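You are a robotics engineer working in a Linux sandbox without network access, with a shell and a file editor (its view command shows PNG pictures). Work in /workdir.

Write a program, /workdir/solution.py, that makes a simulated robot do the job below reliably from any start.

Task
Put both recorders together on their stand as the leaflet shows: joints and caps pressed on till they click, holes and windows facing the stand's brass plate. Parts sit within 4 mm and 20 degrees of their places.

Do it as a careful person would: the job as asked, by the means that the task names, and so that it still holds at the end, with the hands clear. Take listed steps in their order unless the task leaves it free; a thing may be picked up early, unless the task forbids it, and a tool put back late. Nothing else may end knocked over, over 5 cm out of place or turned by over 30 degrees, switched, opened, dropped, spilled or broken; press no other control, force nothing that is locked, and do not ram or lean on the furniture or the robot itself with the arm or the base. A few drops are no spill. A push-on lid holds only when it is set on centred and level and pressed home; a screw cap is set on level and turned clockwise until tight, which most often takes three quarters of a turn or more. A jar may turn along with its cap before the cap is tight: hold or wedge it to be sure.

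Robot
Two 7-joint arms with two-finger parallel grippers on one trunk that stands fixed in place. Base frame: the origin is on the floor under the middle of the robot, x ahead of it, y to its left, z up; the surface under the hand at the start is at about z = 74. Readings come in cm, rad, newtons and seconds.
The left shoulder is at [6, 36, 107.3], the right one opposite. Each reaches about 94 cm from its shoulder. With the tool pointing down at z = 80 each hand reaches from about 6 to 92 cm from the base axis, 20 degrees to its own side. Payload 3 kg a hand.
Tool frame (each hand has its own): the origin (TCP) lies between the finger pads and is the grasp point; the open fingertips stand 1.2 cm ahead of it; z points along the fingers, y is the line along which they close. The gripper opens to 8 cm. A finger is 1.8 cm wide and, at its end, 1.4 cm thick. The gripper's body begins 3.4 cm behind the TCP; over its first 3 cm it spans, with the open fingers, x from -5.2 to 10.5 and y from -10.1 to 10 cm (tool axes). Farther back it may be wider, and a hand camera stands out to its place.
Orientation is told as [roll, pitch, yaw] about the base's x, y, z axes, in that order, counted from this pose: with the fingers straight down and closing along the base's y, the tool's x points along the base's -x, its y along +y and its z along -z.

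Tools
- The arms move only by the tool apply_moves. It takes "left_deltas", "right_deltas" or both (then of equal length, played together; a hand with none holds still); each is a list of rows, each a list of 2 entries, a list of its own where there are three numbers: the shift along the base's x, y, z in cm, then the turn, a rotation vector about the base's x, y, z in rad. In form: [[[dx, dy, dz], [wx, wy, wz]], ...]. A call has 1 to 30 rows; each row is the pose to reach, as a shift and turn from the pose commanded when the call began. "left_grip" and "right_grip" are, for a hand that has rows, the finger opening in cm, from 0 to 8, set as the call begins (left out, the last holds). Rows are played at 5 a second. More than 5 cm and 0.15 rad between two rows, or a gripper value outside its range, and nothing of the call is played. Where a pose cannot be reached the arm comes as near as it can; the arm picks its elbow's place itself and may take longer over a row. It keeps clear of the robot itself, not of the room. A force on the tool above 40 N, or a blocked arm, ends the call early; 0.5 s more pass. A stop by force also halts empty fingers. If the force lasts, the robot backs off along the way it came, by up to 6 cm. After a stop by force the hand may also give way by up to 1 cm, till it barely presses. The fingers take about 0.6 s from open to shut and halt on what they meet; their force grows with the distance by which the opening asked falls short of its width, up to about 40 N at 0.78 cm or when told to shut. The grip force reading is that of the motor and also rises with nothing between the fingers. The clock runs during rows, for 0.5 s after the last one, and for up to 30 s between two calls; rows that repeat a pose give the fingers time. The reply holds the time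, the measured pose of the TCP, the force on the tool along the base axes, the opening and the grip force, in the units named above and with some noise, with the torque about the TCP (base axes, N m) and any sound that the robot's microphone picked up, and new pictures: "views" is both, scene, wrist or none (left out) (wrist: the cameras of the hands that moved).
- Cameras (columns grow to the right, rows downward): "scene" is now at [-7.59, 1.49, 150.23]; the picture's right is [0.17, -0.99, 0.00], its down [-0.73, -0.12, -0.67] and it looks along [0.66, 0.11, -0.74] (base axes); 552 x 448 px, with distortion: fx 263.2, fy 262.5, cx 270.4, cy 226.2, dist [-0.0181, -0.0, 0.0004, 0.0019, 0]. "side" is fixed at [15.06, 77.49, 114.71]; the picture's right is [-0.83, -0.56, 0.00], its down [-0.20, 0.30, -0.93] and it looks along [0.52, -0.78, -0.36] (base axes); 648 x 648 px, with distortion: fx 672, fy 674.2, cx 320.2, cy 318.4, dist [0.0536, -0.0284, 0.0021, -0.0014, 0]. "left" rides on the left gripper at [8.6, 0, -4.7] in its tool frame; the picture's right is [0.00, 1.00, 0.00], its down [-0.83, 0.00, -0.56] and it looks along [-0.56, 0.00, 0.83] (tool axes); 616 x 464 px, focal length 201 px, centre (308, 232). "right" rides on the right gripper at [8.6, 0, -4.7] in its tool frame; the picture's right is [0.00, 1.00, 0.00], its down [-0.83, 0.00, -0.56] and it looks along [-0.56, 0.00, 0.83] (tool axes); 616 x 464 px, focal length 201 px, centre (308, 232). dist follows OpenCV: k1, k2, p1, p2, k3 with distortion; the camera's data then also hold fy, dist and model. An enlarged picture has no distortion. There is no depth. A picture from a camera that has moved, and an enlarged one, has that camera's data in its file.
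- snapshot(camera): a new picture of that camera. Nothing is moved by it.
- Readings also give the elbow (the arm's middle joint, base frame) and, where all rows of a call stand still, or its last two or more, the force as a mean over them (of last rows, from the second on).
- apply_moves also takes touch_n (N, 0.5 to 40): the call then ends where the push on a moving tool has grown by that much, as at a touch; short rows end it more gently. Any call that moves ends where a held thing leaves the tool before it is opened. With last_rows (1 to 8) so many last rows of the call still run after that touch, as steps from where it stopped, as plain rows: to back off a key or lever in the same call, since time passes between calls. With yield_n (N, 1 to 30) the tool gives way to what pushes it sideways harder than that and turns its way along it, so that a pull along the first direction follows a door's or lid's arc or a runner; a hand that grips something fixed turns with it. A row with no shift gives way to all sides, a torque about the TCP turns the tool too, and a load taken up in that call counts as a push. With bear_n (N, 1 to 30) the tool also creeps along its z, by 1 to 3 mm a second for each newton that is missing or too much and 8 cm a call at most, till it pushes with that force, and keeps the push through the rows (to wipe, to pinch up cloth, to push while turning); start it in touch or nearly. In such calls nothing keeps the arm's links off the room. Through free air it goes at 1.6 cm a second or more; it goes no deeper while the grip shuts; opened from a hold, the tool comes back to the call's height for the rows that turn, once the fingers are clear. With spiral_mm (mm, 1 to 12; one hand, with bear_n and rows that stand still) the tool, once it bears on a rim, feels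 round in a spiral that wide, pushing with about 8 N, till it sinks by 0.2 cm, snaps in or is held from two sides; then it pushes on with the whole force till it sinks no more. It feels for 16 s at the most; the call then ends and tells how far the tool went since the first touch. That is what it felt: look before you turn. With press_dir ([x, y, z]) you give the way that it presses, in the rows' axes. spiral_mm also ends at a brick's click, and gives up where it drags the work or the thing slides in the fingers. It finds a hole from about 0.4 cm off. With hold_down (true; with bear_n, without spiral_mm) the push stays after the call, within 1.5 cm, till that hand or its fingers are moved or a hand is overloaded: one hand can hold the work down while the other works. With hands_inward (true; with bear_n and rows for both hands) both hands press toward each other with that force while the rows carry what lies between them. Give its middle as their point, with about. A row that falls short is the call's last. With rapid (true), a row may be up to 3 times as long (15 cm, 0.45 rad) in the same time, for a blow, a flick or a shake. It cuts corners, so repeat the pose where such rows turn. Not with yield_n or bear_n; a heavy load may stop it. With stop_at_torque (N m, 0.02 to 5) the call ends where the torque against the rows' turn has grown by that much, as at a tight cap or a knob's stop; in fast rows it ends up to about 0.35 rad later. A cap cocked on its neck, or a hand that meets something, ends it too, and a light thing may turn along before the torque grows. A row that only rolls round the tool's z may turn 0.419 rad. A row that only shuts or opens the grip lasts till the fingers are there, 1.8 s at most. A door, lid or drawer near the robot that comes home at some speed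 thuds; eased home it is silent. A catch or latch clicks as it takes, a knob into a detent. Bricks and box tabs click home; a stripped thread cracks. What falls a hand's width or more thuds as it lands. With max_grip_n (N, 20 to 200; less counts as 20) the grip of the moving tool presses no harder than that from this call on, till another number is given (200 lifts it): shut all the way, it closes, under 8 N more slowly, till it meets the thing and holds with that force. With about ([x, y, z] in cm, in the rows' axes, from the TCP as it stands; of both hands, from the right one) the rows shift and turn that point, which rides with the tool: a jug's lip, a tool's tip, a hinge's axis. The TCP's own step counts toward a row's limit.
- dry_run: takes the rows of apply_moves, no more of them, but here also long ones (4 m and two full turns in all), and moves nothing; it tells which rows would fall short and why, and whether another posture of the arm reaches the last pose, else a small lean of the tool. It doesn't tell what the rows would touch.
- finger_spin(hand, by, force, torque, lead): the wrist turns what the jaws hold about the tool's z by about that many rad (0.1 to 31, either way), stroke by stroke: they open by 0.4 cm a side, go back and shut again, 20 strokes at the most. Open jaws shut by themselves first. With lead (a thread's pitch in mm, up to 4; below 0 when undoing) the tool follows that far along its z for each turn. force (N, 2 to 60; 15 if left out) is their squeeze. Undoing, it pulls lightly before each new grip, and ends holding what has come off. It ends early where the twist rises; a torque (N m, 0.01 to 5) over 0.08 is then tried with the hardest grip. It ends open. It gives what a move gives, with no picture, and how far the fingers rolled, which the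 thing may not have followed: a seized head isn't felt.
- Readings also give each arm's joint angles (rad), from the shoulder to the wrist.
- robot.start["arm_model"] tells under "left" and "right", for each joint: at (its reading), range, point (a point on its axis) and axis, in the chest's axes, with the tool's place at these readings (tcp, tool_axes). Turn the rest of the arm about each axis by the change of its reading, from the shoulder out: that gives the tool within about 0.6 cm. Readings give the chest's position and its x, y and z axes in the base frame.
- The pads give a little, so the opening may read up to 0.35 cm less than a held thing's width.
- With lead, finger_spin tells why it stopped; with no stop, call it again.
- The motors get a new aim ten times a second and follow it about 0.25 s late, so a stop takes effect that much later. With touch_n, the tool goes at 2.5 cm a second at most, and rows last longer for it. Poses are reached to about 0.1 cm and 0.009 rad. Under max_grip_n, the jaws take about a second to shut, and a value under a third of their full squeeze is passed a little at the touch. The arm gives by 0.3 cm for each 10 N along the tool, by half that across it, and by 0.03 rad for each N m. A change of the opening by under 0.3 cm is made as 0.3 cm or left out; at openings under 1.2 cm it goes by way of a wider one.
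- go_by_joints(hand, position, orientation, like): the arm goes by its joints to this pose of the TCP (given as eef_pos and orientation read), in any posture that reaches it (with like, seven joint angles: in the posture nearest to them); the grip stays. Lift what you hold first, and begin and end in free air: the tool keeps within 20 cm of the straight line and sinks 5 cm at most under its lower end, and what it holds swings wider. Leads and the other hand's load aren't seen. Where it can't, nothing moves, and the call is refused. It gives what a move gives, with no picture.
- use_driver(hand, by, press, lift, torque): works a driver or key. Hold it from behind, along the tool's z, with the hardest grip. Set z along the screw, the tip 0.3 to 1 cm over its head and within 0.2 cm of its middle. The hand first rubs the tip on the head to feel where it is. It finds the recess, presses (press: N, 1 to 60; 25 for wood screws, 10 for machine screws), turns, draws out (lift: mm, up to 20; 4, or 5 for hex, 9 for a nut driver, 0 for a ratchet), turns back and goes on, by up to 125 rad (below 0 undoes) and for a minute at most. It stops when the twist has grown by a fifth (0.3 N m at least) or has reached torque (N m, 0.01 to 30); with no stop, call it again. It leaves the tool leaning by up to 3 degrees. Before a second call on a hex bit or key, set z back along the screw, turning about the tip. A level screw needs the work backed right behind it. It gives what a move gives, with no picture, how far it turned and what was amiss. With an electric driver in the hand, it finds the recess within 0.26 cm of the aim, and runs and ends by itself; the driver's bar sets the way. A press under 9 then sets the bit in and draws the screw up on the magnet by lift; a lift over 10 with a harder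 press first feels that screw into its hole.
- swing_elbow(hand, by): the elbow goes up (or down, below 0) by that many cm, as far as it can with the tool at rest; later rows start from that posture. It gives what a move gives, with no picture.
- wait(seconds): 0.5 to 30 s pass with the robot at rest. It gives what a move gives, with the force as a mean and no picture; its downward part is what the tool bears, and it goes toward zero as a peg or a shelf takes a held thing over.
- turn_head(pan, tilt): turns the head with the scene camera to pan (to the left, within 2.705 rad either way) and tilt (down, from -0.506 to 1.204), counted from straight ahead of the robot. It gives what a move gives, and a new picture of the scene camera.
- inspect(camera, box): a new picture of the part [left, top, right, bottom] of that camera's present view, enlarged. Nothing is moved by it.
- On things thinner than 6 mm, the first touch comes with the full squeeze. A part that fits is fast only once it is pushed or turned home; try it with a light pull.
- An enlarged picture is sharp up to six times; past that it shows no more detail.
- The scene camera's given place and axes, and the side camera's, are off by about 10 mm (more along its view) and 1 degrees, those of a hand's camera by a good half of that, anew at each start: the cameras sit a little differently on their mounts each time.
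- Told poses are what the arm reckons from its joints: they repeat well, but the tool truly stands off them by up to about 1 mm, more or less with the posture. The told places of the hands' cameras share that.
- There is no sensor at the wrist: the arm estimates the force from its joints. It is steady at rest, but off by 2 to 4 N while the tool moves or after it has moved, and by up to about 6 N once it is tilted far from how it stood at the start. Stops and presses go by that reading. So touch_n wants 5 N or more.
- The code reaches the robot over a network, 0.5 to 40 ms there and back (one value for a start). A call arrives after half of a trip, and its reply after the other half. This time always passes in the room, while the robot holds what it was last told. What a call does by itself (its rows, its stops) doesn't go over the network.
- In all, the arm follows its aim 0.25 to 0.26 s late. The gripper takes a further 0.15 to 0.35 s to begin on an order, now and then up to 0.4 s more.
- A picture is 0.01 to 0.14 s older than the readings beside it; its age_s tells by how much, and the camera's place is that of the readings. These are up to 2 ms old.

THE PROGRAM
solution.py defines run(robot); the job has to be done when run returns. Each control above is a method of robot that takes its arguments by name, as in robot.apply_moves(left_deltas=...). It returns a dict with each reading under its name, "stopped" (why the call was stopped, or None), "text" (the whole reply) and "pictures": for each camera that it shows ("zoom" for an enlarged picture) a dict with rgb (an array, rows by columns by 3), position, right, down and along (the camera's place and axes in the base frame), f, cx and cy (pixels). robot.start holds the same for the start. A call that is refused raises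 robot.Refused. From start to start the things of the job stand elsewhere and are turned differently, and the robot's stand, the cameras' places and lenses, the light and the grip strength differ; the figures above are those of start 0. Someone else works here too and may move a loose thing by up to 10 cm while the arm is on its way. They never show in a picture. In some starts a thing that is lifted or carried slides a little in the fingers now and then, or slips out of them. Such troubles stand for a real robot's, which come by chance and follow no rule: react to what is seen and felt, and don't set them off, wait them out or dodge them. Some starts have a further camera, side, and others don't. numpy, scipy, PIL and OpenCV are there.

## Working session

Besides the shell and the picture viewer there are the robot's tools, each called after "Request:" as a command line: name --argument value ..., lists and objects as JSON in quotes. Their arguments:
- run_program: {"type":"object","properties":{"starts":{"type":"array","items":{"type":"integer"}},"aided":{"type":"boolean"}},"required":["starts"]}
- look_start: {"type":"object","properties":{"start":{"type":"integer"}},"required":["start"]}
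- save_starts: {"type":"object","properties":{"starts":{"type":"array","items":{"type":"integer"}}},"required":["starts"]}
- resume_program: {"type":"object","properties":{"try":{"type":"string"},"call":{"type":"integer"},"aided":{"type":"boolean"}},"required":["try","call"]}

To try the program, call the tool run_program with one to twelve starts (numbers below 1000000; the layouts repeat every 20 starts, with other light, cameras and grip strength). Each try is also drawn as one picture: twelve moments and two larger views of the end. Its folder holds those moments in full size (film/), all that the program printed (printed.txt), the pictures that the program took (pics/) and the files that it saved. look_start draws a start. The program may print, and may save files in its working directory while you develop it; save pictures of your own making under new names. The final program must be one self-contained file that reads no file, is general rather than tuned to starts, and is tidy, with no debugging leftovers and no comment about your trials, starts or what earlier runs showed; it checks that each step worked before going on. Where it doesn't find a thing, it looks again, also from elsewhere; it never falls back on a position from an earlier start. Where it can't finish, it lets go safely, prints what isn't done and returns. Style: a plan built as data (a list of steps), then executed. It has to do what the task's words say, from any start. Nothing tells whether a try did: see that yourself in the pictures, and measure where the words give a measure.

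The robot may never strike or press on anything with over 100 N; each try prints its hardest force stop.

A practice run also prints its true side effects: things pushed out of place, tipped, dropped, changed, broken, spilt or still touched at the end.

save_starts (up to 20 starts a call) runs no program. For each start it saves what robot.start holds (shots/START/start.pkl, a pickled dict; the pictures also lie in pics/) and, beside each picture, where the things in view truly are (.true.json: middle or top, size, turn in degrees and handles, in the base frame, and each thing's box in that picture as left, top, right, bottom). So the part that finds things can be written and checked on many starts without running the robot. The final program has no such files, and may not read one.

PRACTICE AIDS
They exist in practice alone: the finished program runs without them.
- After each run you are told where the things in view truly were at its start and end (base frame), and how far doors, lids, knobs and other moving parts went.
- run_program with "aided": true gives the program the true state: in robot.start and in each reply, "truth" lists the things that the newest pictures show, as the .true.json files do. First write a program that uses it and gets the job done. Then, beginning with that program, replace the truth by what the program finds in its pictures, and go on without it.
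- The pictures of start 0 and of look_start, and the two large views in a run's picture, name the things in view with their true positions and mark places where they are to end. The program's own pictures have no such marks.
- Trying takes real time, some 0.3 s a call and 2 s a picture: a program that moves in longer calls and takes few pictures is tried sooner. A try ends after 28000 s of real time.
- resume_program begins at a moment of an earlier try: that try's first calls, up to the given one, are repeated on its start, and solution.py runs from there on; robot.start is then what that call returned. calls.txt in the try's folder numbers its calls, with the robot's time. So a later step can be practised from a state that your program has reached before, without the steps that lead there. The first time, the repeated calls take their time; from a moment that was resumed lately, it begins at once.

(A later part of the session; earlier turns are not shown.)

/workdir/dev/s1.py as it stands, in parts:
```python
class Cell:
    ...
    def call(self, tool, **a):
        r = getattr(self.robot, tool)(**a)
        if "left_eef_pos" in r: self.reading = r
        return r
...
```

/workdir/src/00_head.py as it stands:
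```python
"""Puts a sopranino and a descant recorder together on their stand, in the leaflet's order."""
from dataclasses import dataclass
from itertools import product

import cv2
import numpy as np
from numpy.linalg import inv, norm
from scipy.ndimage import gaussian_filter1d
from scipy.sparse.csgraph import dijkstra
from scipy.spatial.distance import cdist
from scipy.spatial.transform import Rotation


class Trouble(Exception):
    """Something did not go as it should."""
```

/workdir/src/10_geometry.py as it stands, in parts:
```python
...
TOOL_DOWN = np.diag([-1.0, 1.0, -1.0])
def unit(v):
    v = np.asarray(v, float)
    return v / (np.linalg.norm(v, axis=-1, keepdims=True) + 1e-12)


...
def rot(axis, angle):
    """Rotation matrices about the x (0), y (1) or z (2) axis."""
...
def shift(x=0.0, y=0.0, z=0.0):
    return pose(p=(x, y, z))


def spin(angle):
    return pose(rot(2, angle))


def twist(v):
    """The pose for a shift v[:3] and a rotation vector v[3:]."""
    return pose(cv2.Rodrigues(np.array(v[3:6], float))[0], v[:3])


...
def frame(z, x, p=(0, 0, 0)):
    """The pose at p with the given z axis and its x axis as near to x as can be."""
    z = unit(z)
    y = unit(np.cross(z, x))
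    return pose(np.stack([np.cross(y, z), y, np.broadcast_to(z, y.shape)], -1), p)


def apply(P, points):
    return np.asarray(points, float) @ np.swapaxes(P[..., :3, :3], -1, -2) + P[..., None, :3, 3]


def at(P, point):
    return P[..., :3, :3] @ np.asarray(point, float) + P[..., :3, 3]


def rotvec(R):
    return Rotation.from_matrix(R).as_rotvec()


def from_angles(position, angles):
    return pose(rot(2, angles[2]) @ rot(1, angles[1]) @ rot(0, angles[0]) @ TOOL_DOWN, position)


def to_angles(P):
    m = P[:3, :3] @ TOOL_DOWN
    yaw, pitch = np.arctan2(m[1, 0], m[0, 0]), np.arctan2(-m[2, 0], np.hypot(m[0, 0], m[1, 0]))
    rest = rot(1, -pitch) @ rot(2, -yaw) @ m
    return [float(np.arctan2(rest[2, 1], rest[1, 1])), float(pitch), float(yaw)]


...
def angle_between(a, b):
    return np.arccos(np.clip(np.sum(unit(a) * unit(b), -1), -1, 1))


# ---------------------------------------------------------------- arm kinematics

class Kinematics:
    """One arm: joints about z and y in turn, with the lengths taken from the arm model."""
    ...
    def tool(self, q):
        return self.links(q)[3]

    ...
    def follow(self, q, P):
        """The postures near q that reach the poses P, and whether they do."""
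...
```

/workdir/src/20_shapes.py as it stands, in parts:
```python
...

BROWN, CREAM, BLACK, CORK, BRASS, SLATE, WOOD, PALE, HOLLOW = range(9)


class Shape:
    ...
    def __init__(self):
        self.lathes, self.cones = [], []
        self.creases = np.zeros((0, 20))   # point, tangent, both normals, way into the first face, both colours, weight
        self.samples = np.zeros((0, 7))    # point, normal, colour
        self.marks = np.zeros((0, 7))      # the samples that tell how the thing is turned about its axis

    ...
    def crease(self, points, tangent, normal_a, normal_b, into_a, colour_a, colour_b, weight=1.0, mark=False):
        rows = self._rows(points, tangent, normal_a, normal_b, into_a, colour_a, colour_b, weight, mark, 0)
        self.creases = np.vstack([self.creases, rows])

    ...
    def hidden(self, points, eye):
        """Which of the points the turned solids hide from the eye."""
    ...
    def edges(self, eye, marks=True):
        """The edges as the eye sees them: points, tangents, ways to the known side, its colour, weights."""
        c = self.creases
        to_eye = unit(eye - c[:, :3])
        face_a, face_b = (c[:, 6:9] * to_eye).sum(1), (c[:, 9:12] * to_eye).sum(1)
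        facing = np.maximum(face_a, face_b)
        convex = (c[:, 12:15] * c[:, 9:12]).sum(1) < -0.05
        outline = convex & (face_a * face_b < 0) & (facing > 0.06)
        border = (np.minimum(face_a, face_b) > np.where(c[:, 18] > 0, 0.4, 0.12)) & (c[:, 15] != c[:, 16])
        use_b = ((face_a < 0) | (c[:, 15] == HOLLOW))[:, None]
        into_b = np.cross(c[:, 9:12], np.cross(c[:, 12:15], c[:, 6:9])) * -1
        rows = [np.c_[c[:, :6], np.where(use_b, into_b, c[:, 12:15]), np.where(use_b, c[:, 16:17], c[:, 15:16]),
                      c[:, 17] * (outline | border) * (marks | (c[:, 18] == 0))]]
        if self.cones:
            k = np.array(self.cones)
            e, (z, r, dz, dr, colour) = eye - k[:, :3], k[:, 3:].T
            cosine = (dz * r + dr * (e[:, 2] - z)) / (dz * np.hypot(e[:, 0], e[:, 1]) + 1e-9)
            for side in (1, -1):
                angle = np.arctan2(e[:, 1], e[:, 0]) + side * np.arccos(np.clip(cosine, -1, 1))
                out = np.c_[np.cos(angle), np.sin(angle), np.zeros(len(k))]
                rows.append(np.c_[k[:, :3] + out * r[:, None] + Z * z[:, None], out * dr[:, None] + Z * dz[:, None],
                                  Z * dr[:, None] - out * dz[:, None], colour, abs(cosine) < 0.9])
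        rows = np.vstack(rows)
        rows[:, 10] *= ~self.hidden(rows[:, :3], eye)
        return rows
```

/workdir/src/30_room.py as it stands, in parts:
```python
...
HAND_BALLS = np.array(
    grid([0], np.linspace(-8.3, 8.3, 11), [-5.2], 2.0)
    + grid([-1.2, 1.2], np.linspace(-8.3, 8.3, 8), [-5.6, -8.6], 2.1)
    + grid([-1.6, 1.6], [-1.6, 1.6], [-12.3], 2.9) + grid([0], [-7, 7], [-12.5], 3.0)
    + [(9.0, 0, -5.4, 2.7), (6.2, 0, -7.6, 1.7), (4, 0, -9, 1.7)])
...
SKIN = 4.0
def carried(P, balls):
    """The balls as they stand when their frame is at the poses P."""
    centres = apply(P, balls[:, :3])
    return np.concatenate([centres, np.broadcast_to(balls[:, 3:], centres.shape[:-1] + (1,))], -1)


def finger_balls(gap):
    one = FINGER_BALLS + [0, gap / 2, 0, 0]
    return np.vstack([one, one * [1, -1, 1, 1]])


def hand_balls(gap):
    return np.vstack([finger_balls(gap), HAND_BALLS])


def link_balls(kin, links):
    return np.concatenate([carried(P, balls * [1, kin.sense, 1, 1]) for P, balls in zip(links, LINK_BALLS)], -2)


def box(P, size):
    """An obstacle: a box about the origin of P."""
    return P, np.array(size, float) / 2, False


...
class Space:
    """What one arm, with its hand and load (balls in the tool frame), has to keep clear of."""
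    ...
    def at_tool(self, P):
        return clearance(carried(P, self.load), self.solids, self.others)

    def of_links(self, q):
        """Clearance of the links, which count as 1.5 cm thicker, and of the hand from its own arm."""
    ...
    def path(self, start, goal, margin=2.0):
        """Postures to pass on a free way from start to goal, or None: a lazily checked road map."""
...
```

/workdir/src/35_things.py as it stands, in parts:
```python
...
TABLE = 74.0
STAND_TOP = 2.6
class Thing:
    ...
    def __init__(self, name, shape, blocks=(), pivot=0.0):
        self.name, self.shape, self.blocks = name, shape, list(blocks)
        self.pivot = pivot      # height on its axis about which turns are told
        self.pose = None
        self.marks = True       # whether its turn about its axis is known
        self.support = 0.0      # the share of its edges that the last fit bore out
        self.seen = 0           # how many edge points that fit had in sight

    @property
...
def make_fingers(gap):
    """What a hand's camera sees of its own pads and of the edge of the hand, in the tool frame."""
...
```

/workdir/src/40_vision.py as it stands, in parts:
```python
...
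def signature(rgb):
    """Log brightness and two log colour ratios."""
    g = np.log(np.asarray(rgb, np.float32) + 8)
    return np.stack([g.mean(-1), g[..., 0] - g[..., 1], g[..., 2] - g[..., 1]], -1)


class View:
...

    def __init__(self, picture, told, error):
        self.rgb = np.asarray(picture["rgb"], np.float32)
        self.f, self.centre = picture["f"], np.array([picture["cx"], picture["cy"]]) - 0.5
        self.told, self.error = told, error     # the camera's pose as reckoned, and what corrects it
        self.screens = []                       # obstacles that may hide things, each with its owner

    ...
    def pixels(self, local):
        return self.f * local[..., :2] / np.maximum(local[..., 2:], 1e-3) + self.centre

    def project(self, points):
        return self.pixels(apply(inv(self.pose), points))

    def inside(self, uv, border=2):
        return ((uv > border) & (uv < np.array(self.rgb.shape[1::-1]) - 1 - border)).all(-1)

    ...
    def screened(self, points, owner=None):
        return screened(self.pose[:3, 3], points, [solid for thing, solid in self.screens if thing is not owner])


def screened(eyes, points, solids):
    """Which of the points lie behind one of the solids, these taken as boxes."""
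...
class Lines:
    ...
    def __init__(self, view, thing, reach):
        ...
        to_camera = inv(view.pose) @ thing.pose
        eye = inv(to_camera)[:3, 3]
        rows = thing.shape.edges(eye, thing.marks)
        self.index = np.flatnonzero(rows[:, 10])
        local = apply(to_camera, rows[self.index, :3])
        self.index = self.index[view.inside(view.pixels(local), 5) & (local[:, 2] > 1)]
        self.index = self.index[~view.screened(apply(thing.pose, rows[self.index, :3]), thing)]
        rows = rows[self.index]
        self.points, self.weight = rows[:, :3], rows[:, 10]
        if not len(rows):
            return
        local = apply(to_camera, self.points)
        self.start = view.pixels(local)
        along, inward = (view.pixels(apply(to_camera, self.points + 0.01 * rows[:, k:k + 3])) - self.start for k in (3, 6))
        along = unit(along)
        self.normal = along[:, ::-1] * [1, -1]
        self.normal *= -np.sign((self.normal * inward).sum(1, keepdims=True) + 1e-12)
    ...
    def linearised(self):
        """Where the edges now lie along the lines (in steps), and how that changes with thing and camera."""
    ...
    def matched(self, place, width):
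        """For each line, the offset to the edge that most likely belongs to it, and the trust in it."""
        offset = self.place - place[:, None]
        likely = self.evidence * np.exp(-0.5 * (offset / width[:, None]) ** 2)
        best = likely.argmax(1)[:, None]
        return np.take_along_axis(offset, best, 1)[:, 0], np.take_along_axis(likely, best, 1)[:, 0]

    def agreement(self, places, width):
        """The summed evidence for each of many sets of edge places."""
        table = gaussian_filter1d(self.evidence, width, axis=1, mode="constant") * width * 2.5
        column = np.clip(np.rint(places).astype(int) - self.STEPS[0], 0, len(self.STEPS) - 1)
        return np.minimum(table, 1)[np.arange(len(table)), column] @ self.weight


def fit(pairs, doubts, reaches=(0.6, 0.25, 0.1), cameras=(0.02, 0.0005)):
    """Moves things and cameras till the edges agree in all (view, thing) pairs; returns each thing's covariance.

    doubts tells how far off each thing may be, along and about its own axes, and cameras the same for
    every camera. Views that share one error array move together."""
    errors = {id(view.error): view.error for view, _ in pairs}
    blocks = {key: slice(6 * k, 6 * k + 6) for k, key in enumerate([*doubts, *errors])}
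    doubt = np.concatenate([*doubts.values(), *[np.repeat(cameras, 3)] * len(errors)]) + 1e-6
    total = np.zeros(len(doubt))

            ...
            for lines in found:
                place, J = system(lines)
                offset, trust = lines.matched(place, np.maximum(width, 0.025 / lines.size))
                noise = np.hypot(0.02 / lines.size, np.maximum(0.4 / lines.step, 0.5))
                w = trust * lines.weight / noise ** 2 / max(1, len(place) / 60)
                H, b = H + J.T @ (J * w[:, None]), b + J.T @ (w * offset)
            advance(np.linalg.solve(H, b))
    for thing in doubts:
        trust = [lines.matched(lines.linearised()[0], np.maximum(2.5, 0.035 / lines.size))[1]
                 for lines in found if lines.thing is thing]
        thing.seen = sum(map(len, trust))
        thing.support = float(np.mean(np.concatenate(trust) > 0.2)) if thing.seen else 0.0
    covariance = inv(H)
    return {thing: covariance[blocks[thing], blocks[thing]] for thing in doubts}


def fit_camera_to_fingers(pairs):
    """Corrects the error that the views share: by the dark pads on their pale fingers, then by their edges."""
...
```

```bash
cd /workdir; python3 - <<'E'
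import re
def sub(f,a,b,n=1):
    s=open(f).read(); assert a in s,(f,a); open(f,'w').write(s.replace(a,b,n))
sub('src/00_head.py','from dataclasses import dataclass\n','from dataclasses import dataclass\nfrom functools import cached_property\n')
# kinds of edges
f='src/20_shapes.py'
sub(f,'''        self.creases = np.zeros((0, 20))   # point, tangent, both normals, way into the first face, both colours, weight
''','''        self.creases = np.zeros((0, 19))   # point, tangent, normals, way into the first face, colours, weight, mark
''')
sub(f,"colour_a, colour_b, weight, mark, 0)","colour_a, colour_b, weight, mark)")
sub(f,'''its colour, weights."""''','''its colour, weights, kinds."""''')
sub(f,"c[:, 17] * (outline | border) * (marks | (c[:, 18] == 0))]]","c[:, 17] * (outline | border) * (marks | (c[:, 18] == 0)), np.where(c[:, 18], MARK, CREASE)]]")
sub(f,"colour, abs(cosine) < 0.9])","colour, abs(cosine) < 0.9,\n                                  np.full(len(k), FLANK)])")
sub(f,"HOLLOW = range(9)\n","HOLLOW = range(9)\nFLANK, CREASE, MARK = range(3)\n")
f='src/40_vision.py'
sub(f,"self.points, self.weight = rows[:, :3], rows[:, 10]","self.points, self.weight, self.kind = rows[:, :3], rows[:, 10], rows[:, 11]")
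sub(f,'''        trust = [lines.matched(lines.linearised()[0], np.maximum(2.5, 0.035 / lines.size))[1]
                 for lines in found if lines.thing is thing]
        thing.seen = sum(map(len, trust))
        thing.support = float(np.mean(np.concatenate(trust) > 0.2)) if thing.seen else 0.0
    covariance = inv(H)
    return {thing: covariance[blocks[thing], blocks[thing]] for thing in doubts}
''','''        thing.tally = sum((lines.tally() for lines in found if lines.thing is thing), np.zeros((2, 3)))
''')
sub(f,'''    def agreement(self, places, width):''','''    def tally(self):
        """For each kind of edge, how many of the lines bear it out, and how many there are."""
        borne = self.matched(self.linearised()[0], np.maximum(2.5, 0.035 / self.size))[1] > 0.2
        return np.array([np.bincount(self.kind.astype(int), counts, 3) for counts in (borne, np.ones(len(borne)))])

    def agreement(self, places, width):''')
sub(f,"reaches=(0.6, 0.25, 0.1), cameras=(0.02, 0.0005)):","reaches=(0.6, 0.25, 0.1), cameras=(0, 0)):")
sub(f,"pairs; returns each thing's covariance.","pairs.")
sub(f,'''    def __init__(self, picture, told, error):''','''    def __init__(self, picture, told, error, white):''')
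sub(f,'''        self.screens = []  ''','''        self.white = white                      # the table top's signature in this camera
        self.screens = []  ''')
f='src/35_things.py'
sub(f,'''        self.support = 0.0      # the share of its edges that the last fit bore out
        self.seen = 0           # how many edge points that fit had in sight
''','''        self.tally = np.zeros((2, 3))   # by kind, its edge points that the last fit bore out, and that were in sight

    @property
    def support(self):
        return self.tally[0].sum() / (self.tally[1].sum() + 2)
''')
E
cat > src/45_search.py <<'E'
# ---------------------------------------------------------------- finding things by their colours

# Signatures of the materials against the table top: (colours that look so, mean, spread).
TONES = [([PALE], (-0.05, 0, 0), (0.3, 0.012, 0.016)), ([PALE], (-0.6, 0, -0.005), (0.3, 0.016, 0.022)),
         ([SLATE], (-0.8, -0.052, 0.076), (0.3, 0.018, 0.022)), ([BLACK], (-1.4, 0.005, 0.035), (0.25, 0.025, 0.035)),
         ([CORK], (-0.6, 0.195, -0.3), (0.3, 0.035, 0.045)), ([BRASS], (-0.6, 0.21, -0.65), (0.3, 0.04, 0.15)),
         ([WOOD], (-0.95, 0.27, -0.19), (0.22, 0.05, 0.055)), ([CREAM], (-0.2, 0.04, -0.093), (0.35, 0.016, 0.026)),
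         ([BROWN], (-1.3, 0.28, -0.1), (0.28, 0.08, 0.04)), ([BROWN], (-0.8, 0.14, -0.06), (0.25, 0.04, 0.035)),
         ([BROWN, HOLLOW], (-2.3, 0.33, -0.13), (0.4, 0.16, 0.08)),
         ([CREAM, HOLLOW], (-1.05, 0.05, -0.115), (0.3, 0.022, 0.035))]
SPOTS = np.array(list(product(np.arange(22, 98, 0.7), np.arange(-66, 66, 0.7), [TABLE + 2])))


class Scan(View):
    """A view in which things can be looked for by their colours."""

    def table_tone(self):
        uv = self.project(SPOTS[(SPOTS[:, 0] < 80) & (abs(SPOTS[:, 1]) < 50)] - 2 * Z)
        tones = signature(self.colours(uv[self.inside(uv)]))
        return np.median(tones[tones[:, 0] > np.percentile(tones[:, 0], 70) - 0.35], 0)

    @cached_property
    def maps(self):
        """A map for each colour: from -1 (not that colour) to 1, and 0 where unknown."""
        tones = cv2.split(signature(cv2.GaussianBlur(self.rgb, (0, 0), 0.8)))
        like, total = np.zeros((HOLLOW + 1,) + tones[0].shape, np.float32), 0.002
        for colours, means, spreads in TONES:
            off = sum(((tone - float(white + mean)) / spread) ** 2
                      for tone, white, mean, spread in zip(tones, self.white, means, spreads))
            one = cv2.pow(1 + off / 8, -5)
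            like[colours] += one
            total += one
        maps = np.pad(np.clip(3 * like / total - 1, -1, 1), ((0, 0), (1, 1), (1, 1)))
        for owner, solid in self.screens:
            if owner is None:
                maps[:, self.outline(solid)] = 0
        return maps

    def outline(self, solid):
        P, half, is_round = solid
        ring = rot(2, np.arange(12) * np.pi / 6)[:, :2, 0] if is_round else list(product((-1, 1), repeat=2))
        local = apply(inv(self.pose) @ P, np.array([(x, y, z) for x, y in ring for z in (-1, 1)]) * (half + 0.15))
        mask = np.zeros(np.add(self.rgb.shape[:2], 2), np.uint8)
        if local[:, 2].min() > 0.5:
            cv2.fillConvexPoly(mask, cv2.convexHull(np.int32(self.pixels(local) + 1.5)), 1)
        return mask > 0

    def account_for(self, thing):
        """Keeps the colours of a thing that is found from counting for another."""
        if not any(owner is thing for owner, _ in self.screens):
            self.screens += [(thing, solid) for solid in thing.solids()]
        for solid in thing.solids():
            mask = self.outline(solid)
            self.maps[:, mask] = 0 if isinstance(thing, Part) else np.minimum(self.maps[:, mask], 0.3)

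    def lookup(self, maps, colours, local):
        uv = np.clip(self.pixels(local) + 1.5, 0, np.array(maps.shape[:0:-1]) - 1).astype(np.int32)
        return maps[colours, uv[..., 1], uv[..., 0]]

    def nearby(self, colours, width, points):
        """The share of these colours within about width cm of each point, or -1 out of sight."""
        local = apply(inv(self.pose), points)
        size = int(width * self.f / norm(local, axis=1).min()) | 1
        share = cv2.blur(np.float32(self.maps[list(colours)].max(0) > 0), (size, size))
        return np.where(self.inside(self.pixels(local)), self.lookup(share[None], 0, local), -1)

    def score(self, samples, poses, least=0.0):
        """For each pose, the summed agreement of the samples that face the camera, and their summed weight."""
        to_camera, samples = np.float32(inv(self.pose) @ poses), np.float32(samples)
        local = apply(to_camera, samples[:, :3])
        eyes = -(to_camera[:, None, :3, 3] @ to_camera[:, :3, :3])[:, 0]
        facing = eyes @ samples[:, 3:6].T - (samples[:, :3] * samples[:, 3:6]).sum(1)
        facing = np.maximum(0, facing / norm(eyes - samples[:, :3].mean(0), axis=1, keepdims=True) - least)
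        match = self.lookup(self.maps, samples[:, 6].astype(int), local)
        return (facing * match).sum(1), (facing * (match != 0)).sum(1)


def colour_rating(thing, scans, poses, samples=None):
    """How well the thing's colours agree with the scans at each pose; without samples, the poses are alike."""
    in_sight = [samples] * len(scans)
    if samples is None:
        samples = thing.shape.samples
        in_sight = [samples[~thing.shape.hidden(samples[:, :3], at(inv(poses[0]), scan.pose[:3, 3]))] for scan in scans]
    match, weight = np.sum([scan.score(part, poses) for scan, part in zip(scans, in_sight)], 0)
    return match / (0.7 * weight + 0.06 * len(samples) * min(2, len(scans)))


def resting_poses(thing, scans, spots, rng):
    """Groups of poses in which the thing may rest at those of the spots that show its colours."""
    loose = isinstance(thing, Part)
    colours = np.bincount(thing.shape.samples[:, 6].astype(int))
    own = np.flatnonzero(colours > 0.1 * colours.sum()) if loose else [colours.argmax()]
    shares = np.array([scan.nearby(own, 2 if loose else 7, spots) for scan in scans])
    share = np.maximum(shares, 0).sum(0) / np.maximum(1, (shares >= 0).sum(0))
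    on_table = np.max([scan.nearby((PALE, SLATE), 16, spots) for scan in scans], 0) > 0.15
    seeds = rng.permutation(spots[(share > 0.3) & on_table] * [1, 1, 0])[:700 if loose else 400]
    turns = spin(np.arange(24) * np.pi / 12)
    groups = [turns @ shift(z=TABLE)]
    if loose:
        groups = [np.concatenate([turns @ frame(X, Z, (-thing.pivot, 0, TABLE + thing.radius + lift))
                                  for lift in (0.2, 1.2)]),
                  np.array([P for lift in (0, 0.6, STAND_TOP)
                            for P in (shift(z=TABLE + lift), frame(-Z, X, Z * (TABLE + lift + thing.length)))])]
    return [(pose(p=seeds)[:, None] @ group).reshape(-1, 4, 4) for group in groups]


def promising(thing, scans, poses, count, rng):
    """The best few of the poses, each unlike the others and nudged till its colours agree best."""
    if not len(poses):
        return []
    loose = isinstance(thing, Part)
    few = rng.permutation(thing.shape.samples)[:90 if loose else None]
    scores = np.concatenate([colour_rating(thing, scans, part, few) for part in np.array_split(poses, len(poses) // 2000 + 1)])
    middles, pointers = at(poses, thing.pivot * Z), poses[:, :3, 2 if loose else 0]
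    spread = [0.4, 0.4, 0.4, 0.12 + 0.3 / thing.pivot, 0.12 + 0.3 / thing.pivot, 0] if loose else [1, 1, 0, 0, 0, 0.15]
    found = []
    while len(found) < count and scores.max() > -9:
        best = scores.argmax()
        P = poses[best] @ shift(z=thing.pivot)
        scores[(norm(middles - middles[best], axis=1) < (2.5 if loose else 8))
               & (pointers @ pointers[best] > (0.6 if loose else 0.9))] = -9
        for scale in (1, 0.8, 0.6, 0.4, 0.3, 0.2):
            steps = np.vstack([np.zeros(6), rng.normal(0, scale, (100, 6)) * spread])
            trials = P @ pose(Rotation.from_rotvec(steps[:, 3:]).as_matrix(), steps[:, :3]) @ shift(z=-thing.pivot)
            P = P @ twist(steps[np.argsort(-colour_rating(thing, scans, trials))[:6]].mean(0))
        found.append(P @ shift(z=-thing.pivot))
    return found


def doubt_of(thing, cm):
    """A doubt in the thing's pose that moves its ends by about that many cm."""
    if isinstance(thing, Part):
        return cm * np.array([1, 1, 1, 1 / thing.pivot, 1 / thing.pivot, 0.5 * thing.marks])
    return cm * np.array([1, 1, 0, 0, 0, 0.1])


def settle(thing, scans, candidates, count=4):
    """Gives the thing the pose at which colours and edges agree best; tells whether that is convincing."""
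    rated = []
    for P in sorted(candidates, key=lambda P: -colour_rating(thing, scans, P[None])[0])[:count]:
        thing.pose = P
        fit([(scan, thing) for scan in scans], {thing: doubt_of(thing, 0.22)}, (0.5, 0.25))
        colour = colour_rating(thing, scans, thing.pose[None])[0]
        rated.append((colour + 1.5 * thing.support, colour, thing.pose, thing.tally))
    if not rated:
        return False
    _, colour, thing.pose, thing.tally = max(rated, key=lambda entry: entry[0])
    return colour > 0.35 and thing.support > 0.7


def search(thing, scans, spots, rng, more=()):
    """Looks for the thing at the spots and at the further poses."""
    candidates = [P for poses, count in zip(resting_poses(thing, scans, spots, rng), (7, 3))
                  for P in promising(thing, scans, poses, count, rng)]
    return settle(thing, scans, [*candidates, *more])


def find_marks(part, scans):
    """Turns the part about its axis to where its holes or its window show; tells whether they do."""
    marks, turns = part.shape.marks, part.pose @ spin(np.arange(120) * np.pi / 60)
    ratings = []
    for colour in np.unique(marks[:, 6]):
        samples = marks[marks[:, 6] == colour]
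        match, weight = np.sum([scan.score(samples, turns, 0.4) for scan in scans], 0)
        ratings.append(match / (weight + 0.06 * len(samples)))
    rating = gaussian_filter1d(np.min(ratings, 0), 1.0, mode="wrap")
    before = part.pose
    part.pose, part.marks = turns[rating.argmax()], True
    fit([(scan, part) for scan in scans], {part: doubt_of(part, 0.1)}, (0.25, 0.1))
    borne, seen = part.tally[:, MARK]
    if rating.max() < 0.1 or borne < 0.6 * seen + 2:
        part.pose, part.marks = before, False
    return part.marks


E
cat > src/60_arm.py <<'E'
# ---------------------------------------------------------------- one arm with its hand and camera

class Arm:
    """Moves one arm clear of all that the cell knows of, and takes pictures with its camera."""

    def __init__(self, cell, name):
        self.cell, self.name = cell, name
        start = cell.reading
        self.kin = Kinematics(start["arm_model"][name], np.array(start["chest position"]))
        self.side = np.sign(self.kin.shoulder[1])
        picture = start["pictures"][name]
        self.mount = inv(self.pose) @ frame(picture["along"], picture["right"], picture["position"])
        self.error = np.eye(4)      # the camera's true pose against that mount
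        self.white = None           # the table top's signature in this camera
        self.focal, self.centre = picture["f"], np.array([picture["cx"], picture["cy"]])
        self.size = np.array(np.shape(picture["rgb"])[1::-1])
        self.held, self.grasp = None, None      # the part in the fingers, and the tool's pose in its frame
        postures = self.kin.postures(pose(TOOL_DOWN, self.kin.shoulder + [34, 2 * self.side, 5]))[1]
        self.rest = postures[np.argmin(self.strain(postures) + abs(postures[:, [0, 2, 4]]).sum(1))]

    def read(self, what):
        return np.array(self.cell.reading[f"{self.name}_{what}"], float)

    @property
    def pose(self):
        return from_angles(self.read("eef_pos"), self.read("orientation"))

    @property
    def q(self):
        return self.read("joint angles")

    @property
    def gap(self):
        return float(self.read("finger_gap"))

    @property
    def other(self):
        return next(arm for arm in self.cell.arms if arm is not self)

    def load(self):
        """The hand and what it holds, as balls in the tool frame."""
        balls = hand_balls(self.gap)
        return np.vstack([balls, carried(inv(self.grasp), self.held.balls())]) if self.held else balls

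    def balls(self, q=None, load=None):
        links = self.kin.links(self.q if q is None else q)
        return np.vstack([link_balls(self.kin, links), carried(links[3], self.load() if load is None else load)])

    def space(self, berth=0.0):
        return Space(self.kin, self.load(), self.cell.solids(), self.other.balls() + [0, 0, 0, berth])

    def screens(self):
        """Boxes for the fingers, the hand and the links, which may hide things from a camera."""
        P, reach = self.pose, self.gap / 2
        boxes = [box(P @ shift(0, side * (reach + out), z), size) for side in (1, -1)
                 for out, z, size in ((0.65, 0.15, (1.9, 1.5, 2.0)), (1.4, -2.2, (2.2, 2.4, 2.8)))]
        boxes += [box(P @ shift(z=-7), (5, 21, 7)), box(P @ shift(9, 0, -6), (4, 9, 4))]
        links = link_balls(self.kin, self.kin.links(self.q))
        return boxes + [box(pose(P[:3, :3], ball[:3]), [1.6 * ball[3]] * 3) for ball in links[7:]]

    # ---- judging moves

    def strain(self, q):
        """A cost for postures near the joints' stops, with a low elbow or with an upright upper arm."""
        elbow = at(self.kin.links(q)[0], self.kin.upper)
        return (10 * np.maximum(0, 0.45 - self.kin.room(q)) + 0.08 * np.maximum(0, 125 - elbow[..., 2])
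                + 3 * np.maximum(0, 0.2 - abs(q[..., 1])))

    def rate(self, ways, gap, solids, margin=0.08):
        """What it costs to take the open hand along each way (a row of poses) while the other arm rests,
        and the posture to begin in."""
        space = Space(self.kin, hand_balls(gap, 0.4), solids, self.other.balls(self.other.rest, hand_balls(8)))
        costs, starts = np.full(len(ways), np.inf), np.zeros((len(ways), 7))
        room, middle = np.full(len(ways), SKIN), ways.shape[1] // 2
        for k in np.argsort(abs(np.arange(ways.shape[1]) - middle)):
            free = room > margin
            room[free] = np.minimum(room[free], space.at_tool(ways[free, k]))
        free = np.flatnonzero(room > margin)
        index, q = self.kin.postures(ways[free, middle], 14)
        few = cheapest_each(index, self.strain(q), 3)
        index, q = free[index[few]], q[few]
        cost = 8 * np.maximum(0, margin + 0.35 - room[index])
        for k in (middle, -1, 0):
            there, reached = self.kin.follow(q, ways[index, k])
            spare = space.of_links(there)
            cost = cost + (self.strain(there) + np.maximum(0, 2.5 - spare)) / 3 + norm(there - q, axis=1)
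            good = reached & (spare > 0.3) & (self.kin.room(there) > 0.06)
            index, q, cost, there = index[good], q[good], cost[good], there[good]
        best = cheapest_each(index, cost)
        costs[index[best]], starts[index[best]] = cost[best], there[best]
        return costs, starts

    # ---- moving

    def travel(self, goals):
        """Goes by the joints to the first of the postures to which there is a free way."""
        space = self.space()
        way = next(filter(None, (space.path(self.q, goal) for goal in goals)), None)
        if way is None:
            raise Trouble(f"the {self.name} arm finds no free way")
        for stop in way:
            for q in np.linspace(self.q, stop, int(abs(stop - self.q).max() / 1.3) + 2)[1:]:
                self.swing(q)

    def swing(self, q, halvings=2):
        P = self.kin.tool(q)
        try:
            reply = self.cell.call("go_by_joints", hand=self.name, position=P[:3, 3].tolist(),
                                   orientation=to_angles(P), like=q.tolist())
        except self.cell.robot.Refused as refusal:
            if not halvings:
                raise Trouble(f"a move of the {self.name} arm was refused: {refusal}") from None
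            self.swing((self.q + q) / 2, halvings - 1)
            return self.swing(q, halvings - 1)
        if reply["stopped"]:
            raise Trouble(f"the {self.name} arm was {reply['stopped']}")

    def park(self):
        """Goes aside and up, out of the other arm's way."""
        if abs(self.q - self.rest).max() > 0.15:
            self.travel([self.rest])

    def rows(self, steps, grip=None, **options):
        """Plays shifts and turns, counted from the pose last commanded."""
        options[f"{self.name}_deltas"] = [[list(map(float, row[:3])), list(map(float, row[3:]))] for row in steps]
        if grip is not None:
            options[f"{self.name}_grip"] = float(grip)
        return self.cell.call("apply_moves", **options)

    def glide(self, P, pace=1.5, **options):
        """Goes straight to the pose P, by pace cm a row at the most; tells whether it got there unhindered."""
        now = self.pose
        way = np.r_[P[:3, 3] - now[:3, 3], rotvec(P[:3, :3] @ now[:3, :3].T)]
        count = min(29, int(max(norm(way[:3]) / pace, norm(way[3:]) / 0.08)) + 1)
        reply = self.rows(np.outer(np.r_[1:count + 1, count] / count, way), **options)
        return not reply["stopped"] and norm(self.pose[:3, 3] - P[:3, 3]) < 0.6

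    def grip(self, gap):
        self.rows(np.zeros((5, 6)), gap)

    # ---- looking

    def picture(self, box):
        picture = self.cell.call("inspect", camera=self.name, box=[int(v) for v in box])["pictures"]["zoom"]
        scan = Scan(picture, self.pose @ self.mount, self.error.copy(), self.white)
        scan.screens = [(thing, solid) for thing in self.cell.things for solid in thing.solids()]
        scan.screens += [(None, solid) for solid in self.screens()[:5] + self.other.screens()]
        return scan

    def look(self, points, margin=2.5):
        """An enlarged picture that holds the points with that many cm to spare."""
        local = apply(inv(self.pose @ self.mount @ self.error), np.atleast_2d(points))
        scale = self.focal / np.maximum(local[:, 2:], 2)
        uv = np.clip(local[:, :2] * scale + self.centre, 0, self.size)
        low, high = np.maximum(uv - margin * scale, 0).min(0), np.minimum(uv + margin * scale, self.size).max(0)
        half = self.size / 2 * np.clip(((high - low) / self.size).max(), 1 / 6, 1)
        middle = np.clip((low + high) / 2, half, self.size - half)
        return self.picture(np.r_[middle - half, middle + half])

    def bring_camera(self, points, way, distance, avoid=()):
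        """Takes the camera to a free place from which it sees the points, as near to the given way from
        them as it can and not in line with the ways to avoid; returns the way that it took."""
        rng, points = self.cell.rng, np.atleast_2d(points)
        centre = points.mean(0)
        ways = unit(unit(way) + rng.normal(0, 1, (600, 3)) * rng.uniform(0.05, 1, (600, 1)))
        eyes = centre + ways * distance * rng.uniform(0.95, 1.2, (600, 1))
        solids = self.cell.solids() + self.other.screens()
        costs = (6 * angle_between(ways, way) + sum(20 * np.maximum(0, abs(ways @ w) - 0.55) for w in avoid)
                 + 12 * np.mean([screened(eyes, p + 1.8 * unit(eyes - p), solids) for p in points], 0))
        poses = frame(-ways, rng.normal(size=(600, 3)), eyes) @ pose(rot(0, -0.15)) @ inv(self.mount)
        space = self.space(berth=4)
        free = space.at_tool(poses) > 2.5
        index, q = self.kin.postures(poses[free], 12)
        q = q[np.argsort(costs[free][index] + self.strain(q) + 0.7 * norm(q - self.q, axis=1))[:600]]
        q = q[(space.of_links(q) > 1) & (self.kin.room(q) > 0.1)]
        self.travel(q[::len(q) // 4 + 1])
        return unit(at(self.pose, self.mount[:3, 3]) - centre)

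    def look_at_fingers(self):
        """Finds where the camera truly sits from pictures of the hand's own pads; returns those pictures."""
        pairs = []
        for gap in (2.5, 8.0):
            self.grip(gap)
            scan, fingers = self.picture(np.r_[self.centre - [150, -8], self.centre + [150, 232]]), make_fingers(self.gap)
            scan.error, scan.screens, fingers.pose = self.error, [], self.pose
            pairs.append((scan, fingers))
        return pairs if fit_camera_to_fingers(pairs) else None


E
python3 - <<'E'
def sub(f,a,b,n=1):
    s=open(f).read(); assert a in s,(f,a); open(f,'w').write(s.replace(a,b,n))
f='/workdir/src/30_room.py'
sub(f,'''def hand_balls(gap):
    return np.vstack([finger_balls(gap), HAND_BALLS])''','''def hand_balls(gap, padding=0.0):
    return np.vstack([finger_balls(gap), HAND_BALLS + [0, 0, 0, padding]])''')
f='/workdir/src/10_geometry.py'
sub(f,'''# ---------------------------------------------------------------- arm kinematics''','''def cheapest_each(groups, costs, count=1):
    """The indices of the count lowest costs in each group."""
    order = np.lexsort((costs, groups))
    return order[np.arange(len(order)) - np.searchsorted(groups[order], groups[order]) < count]


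# ---------------------------------------------------------------- arm kinematics''')
E
```

```text
(no output)
```

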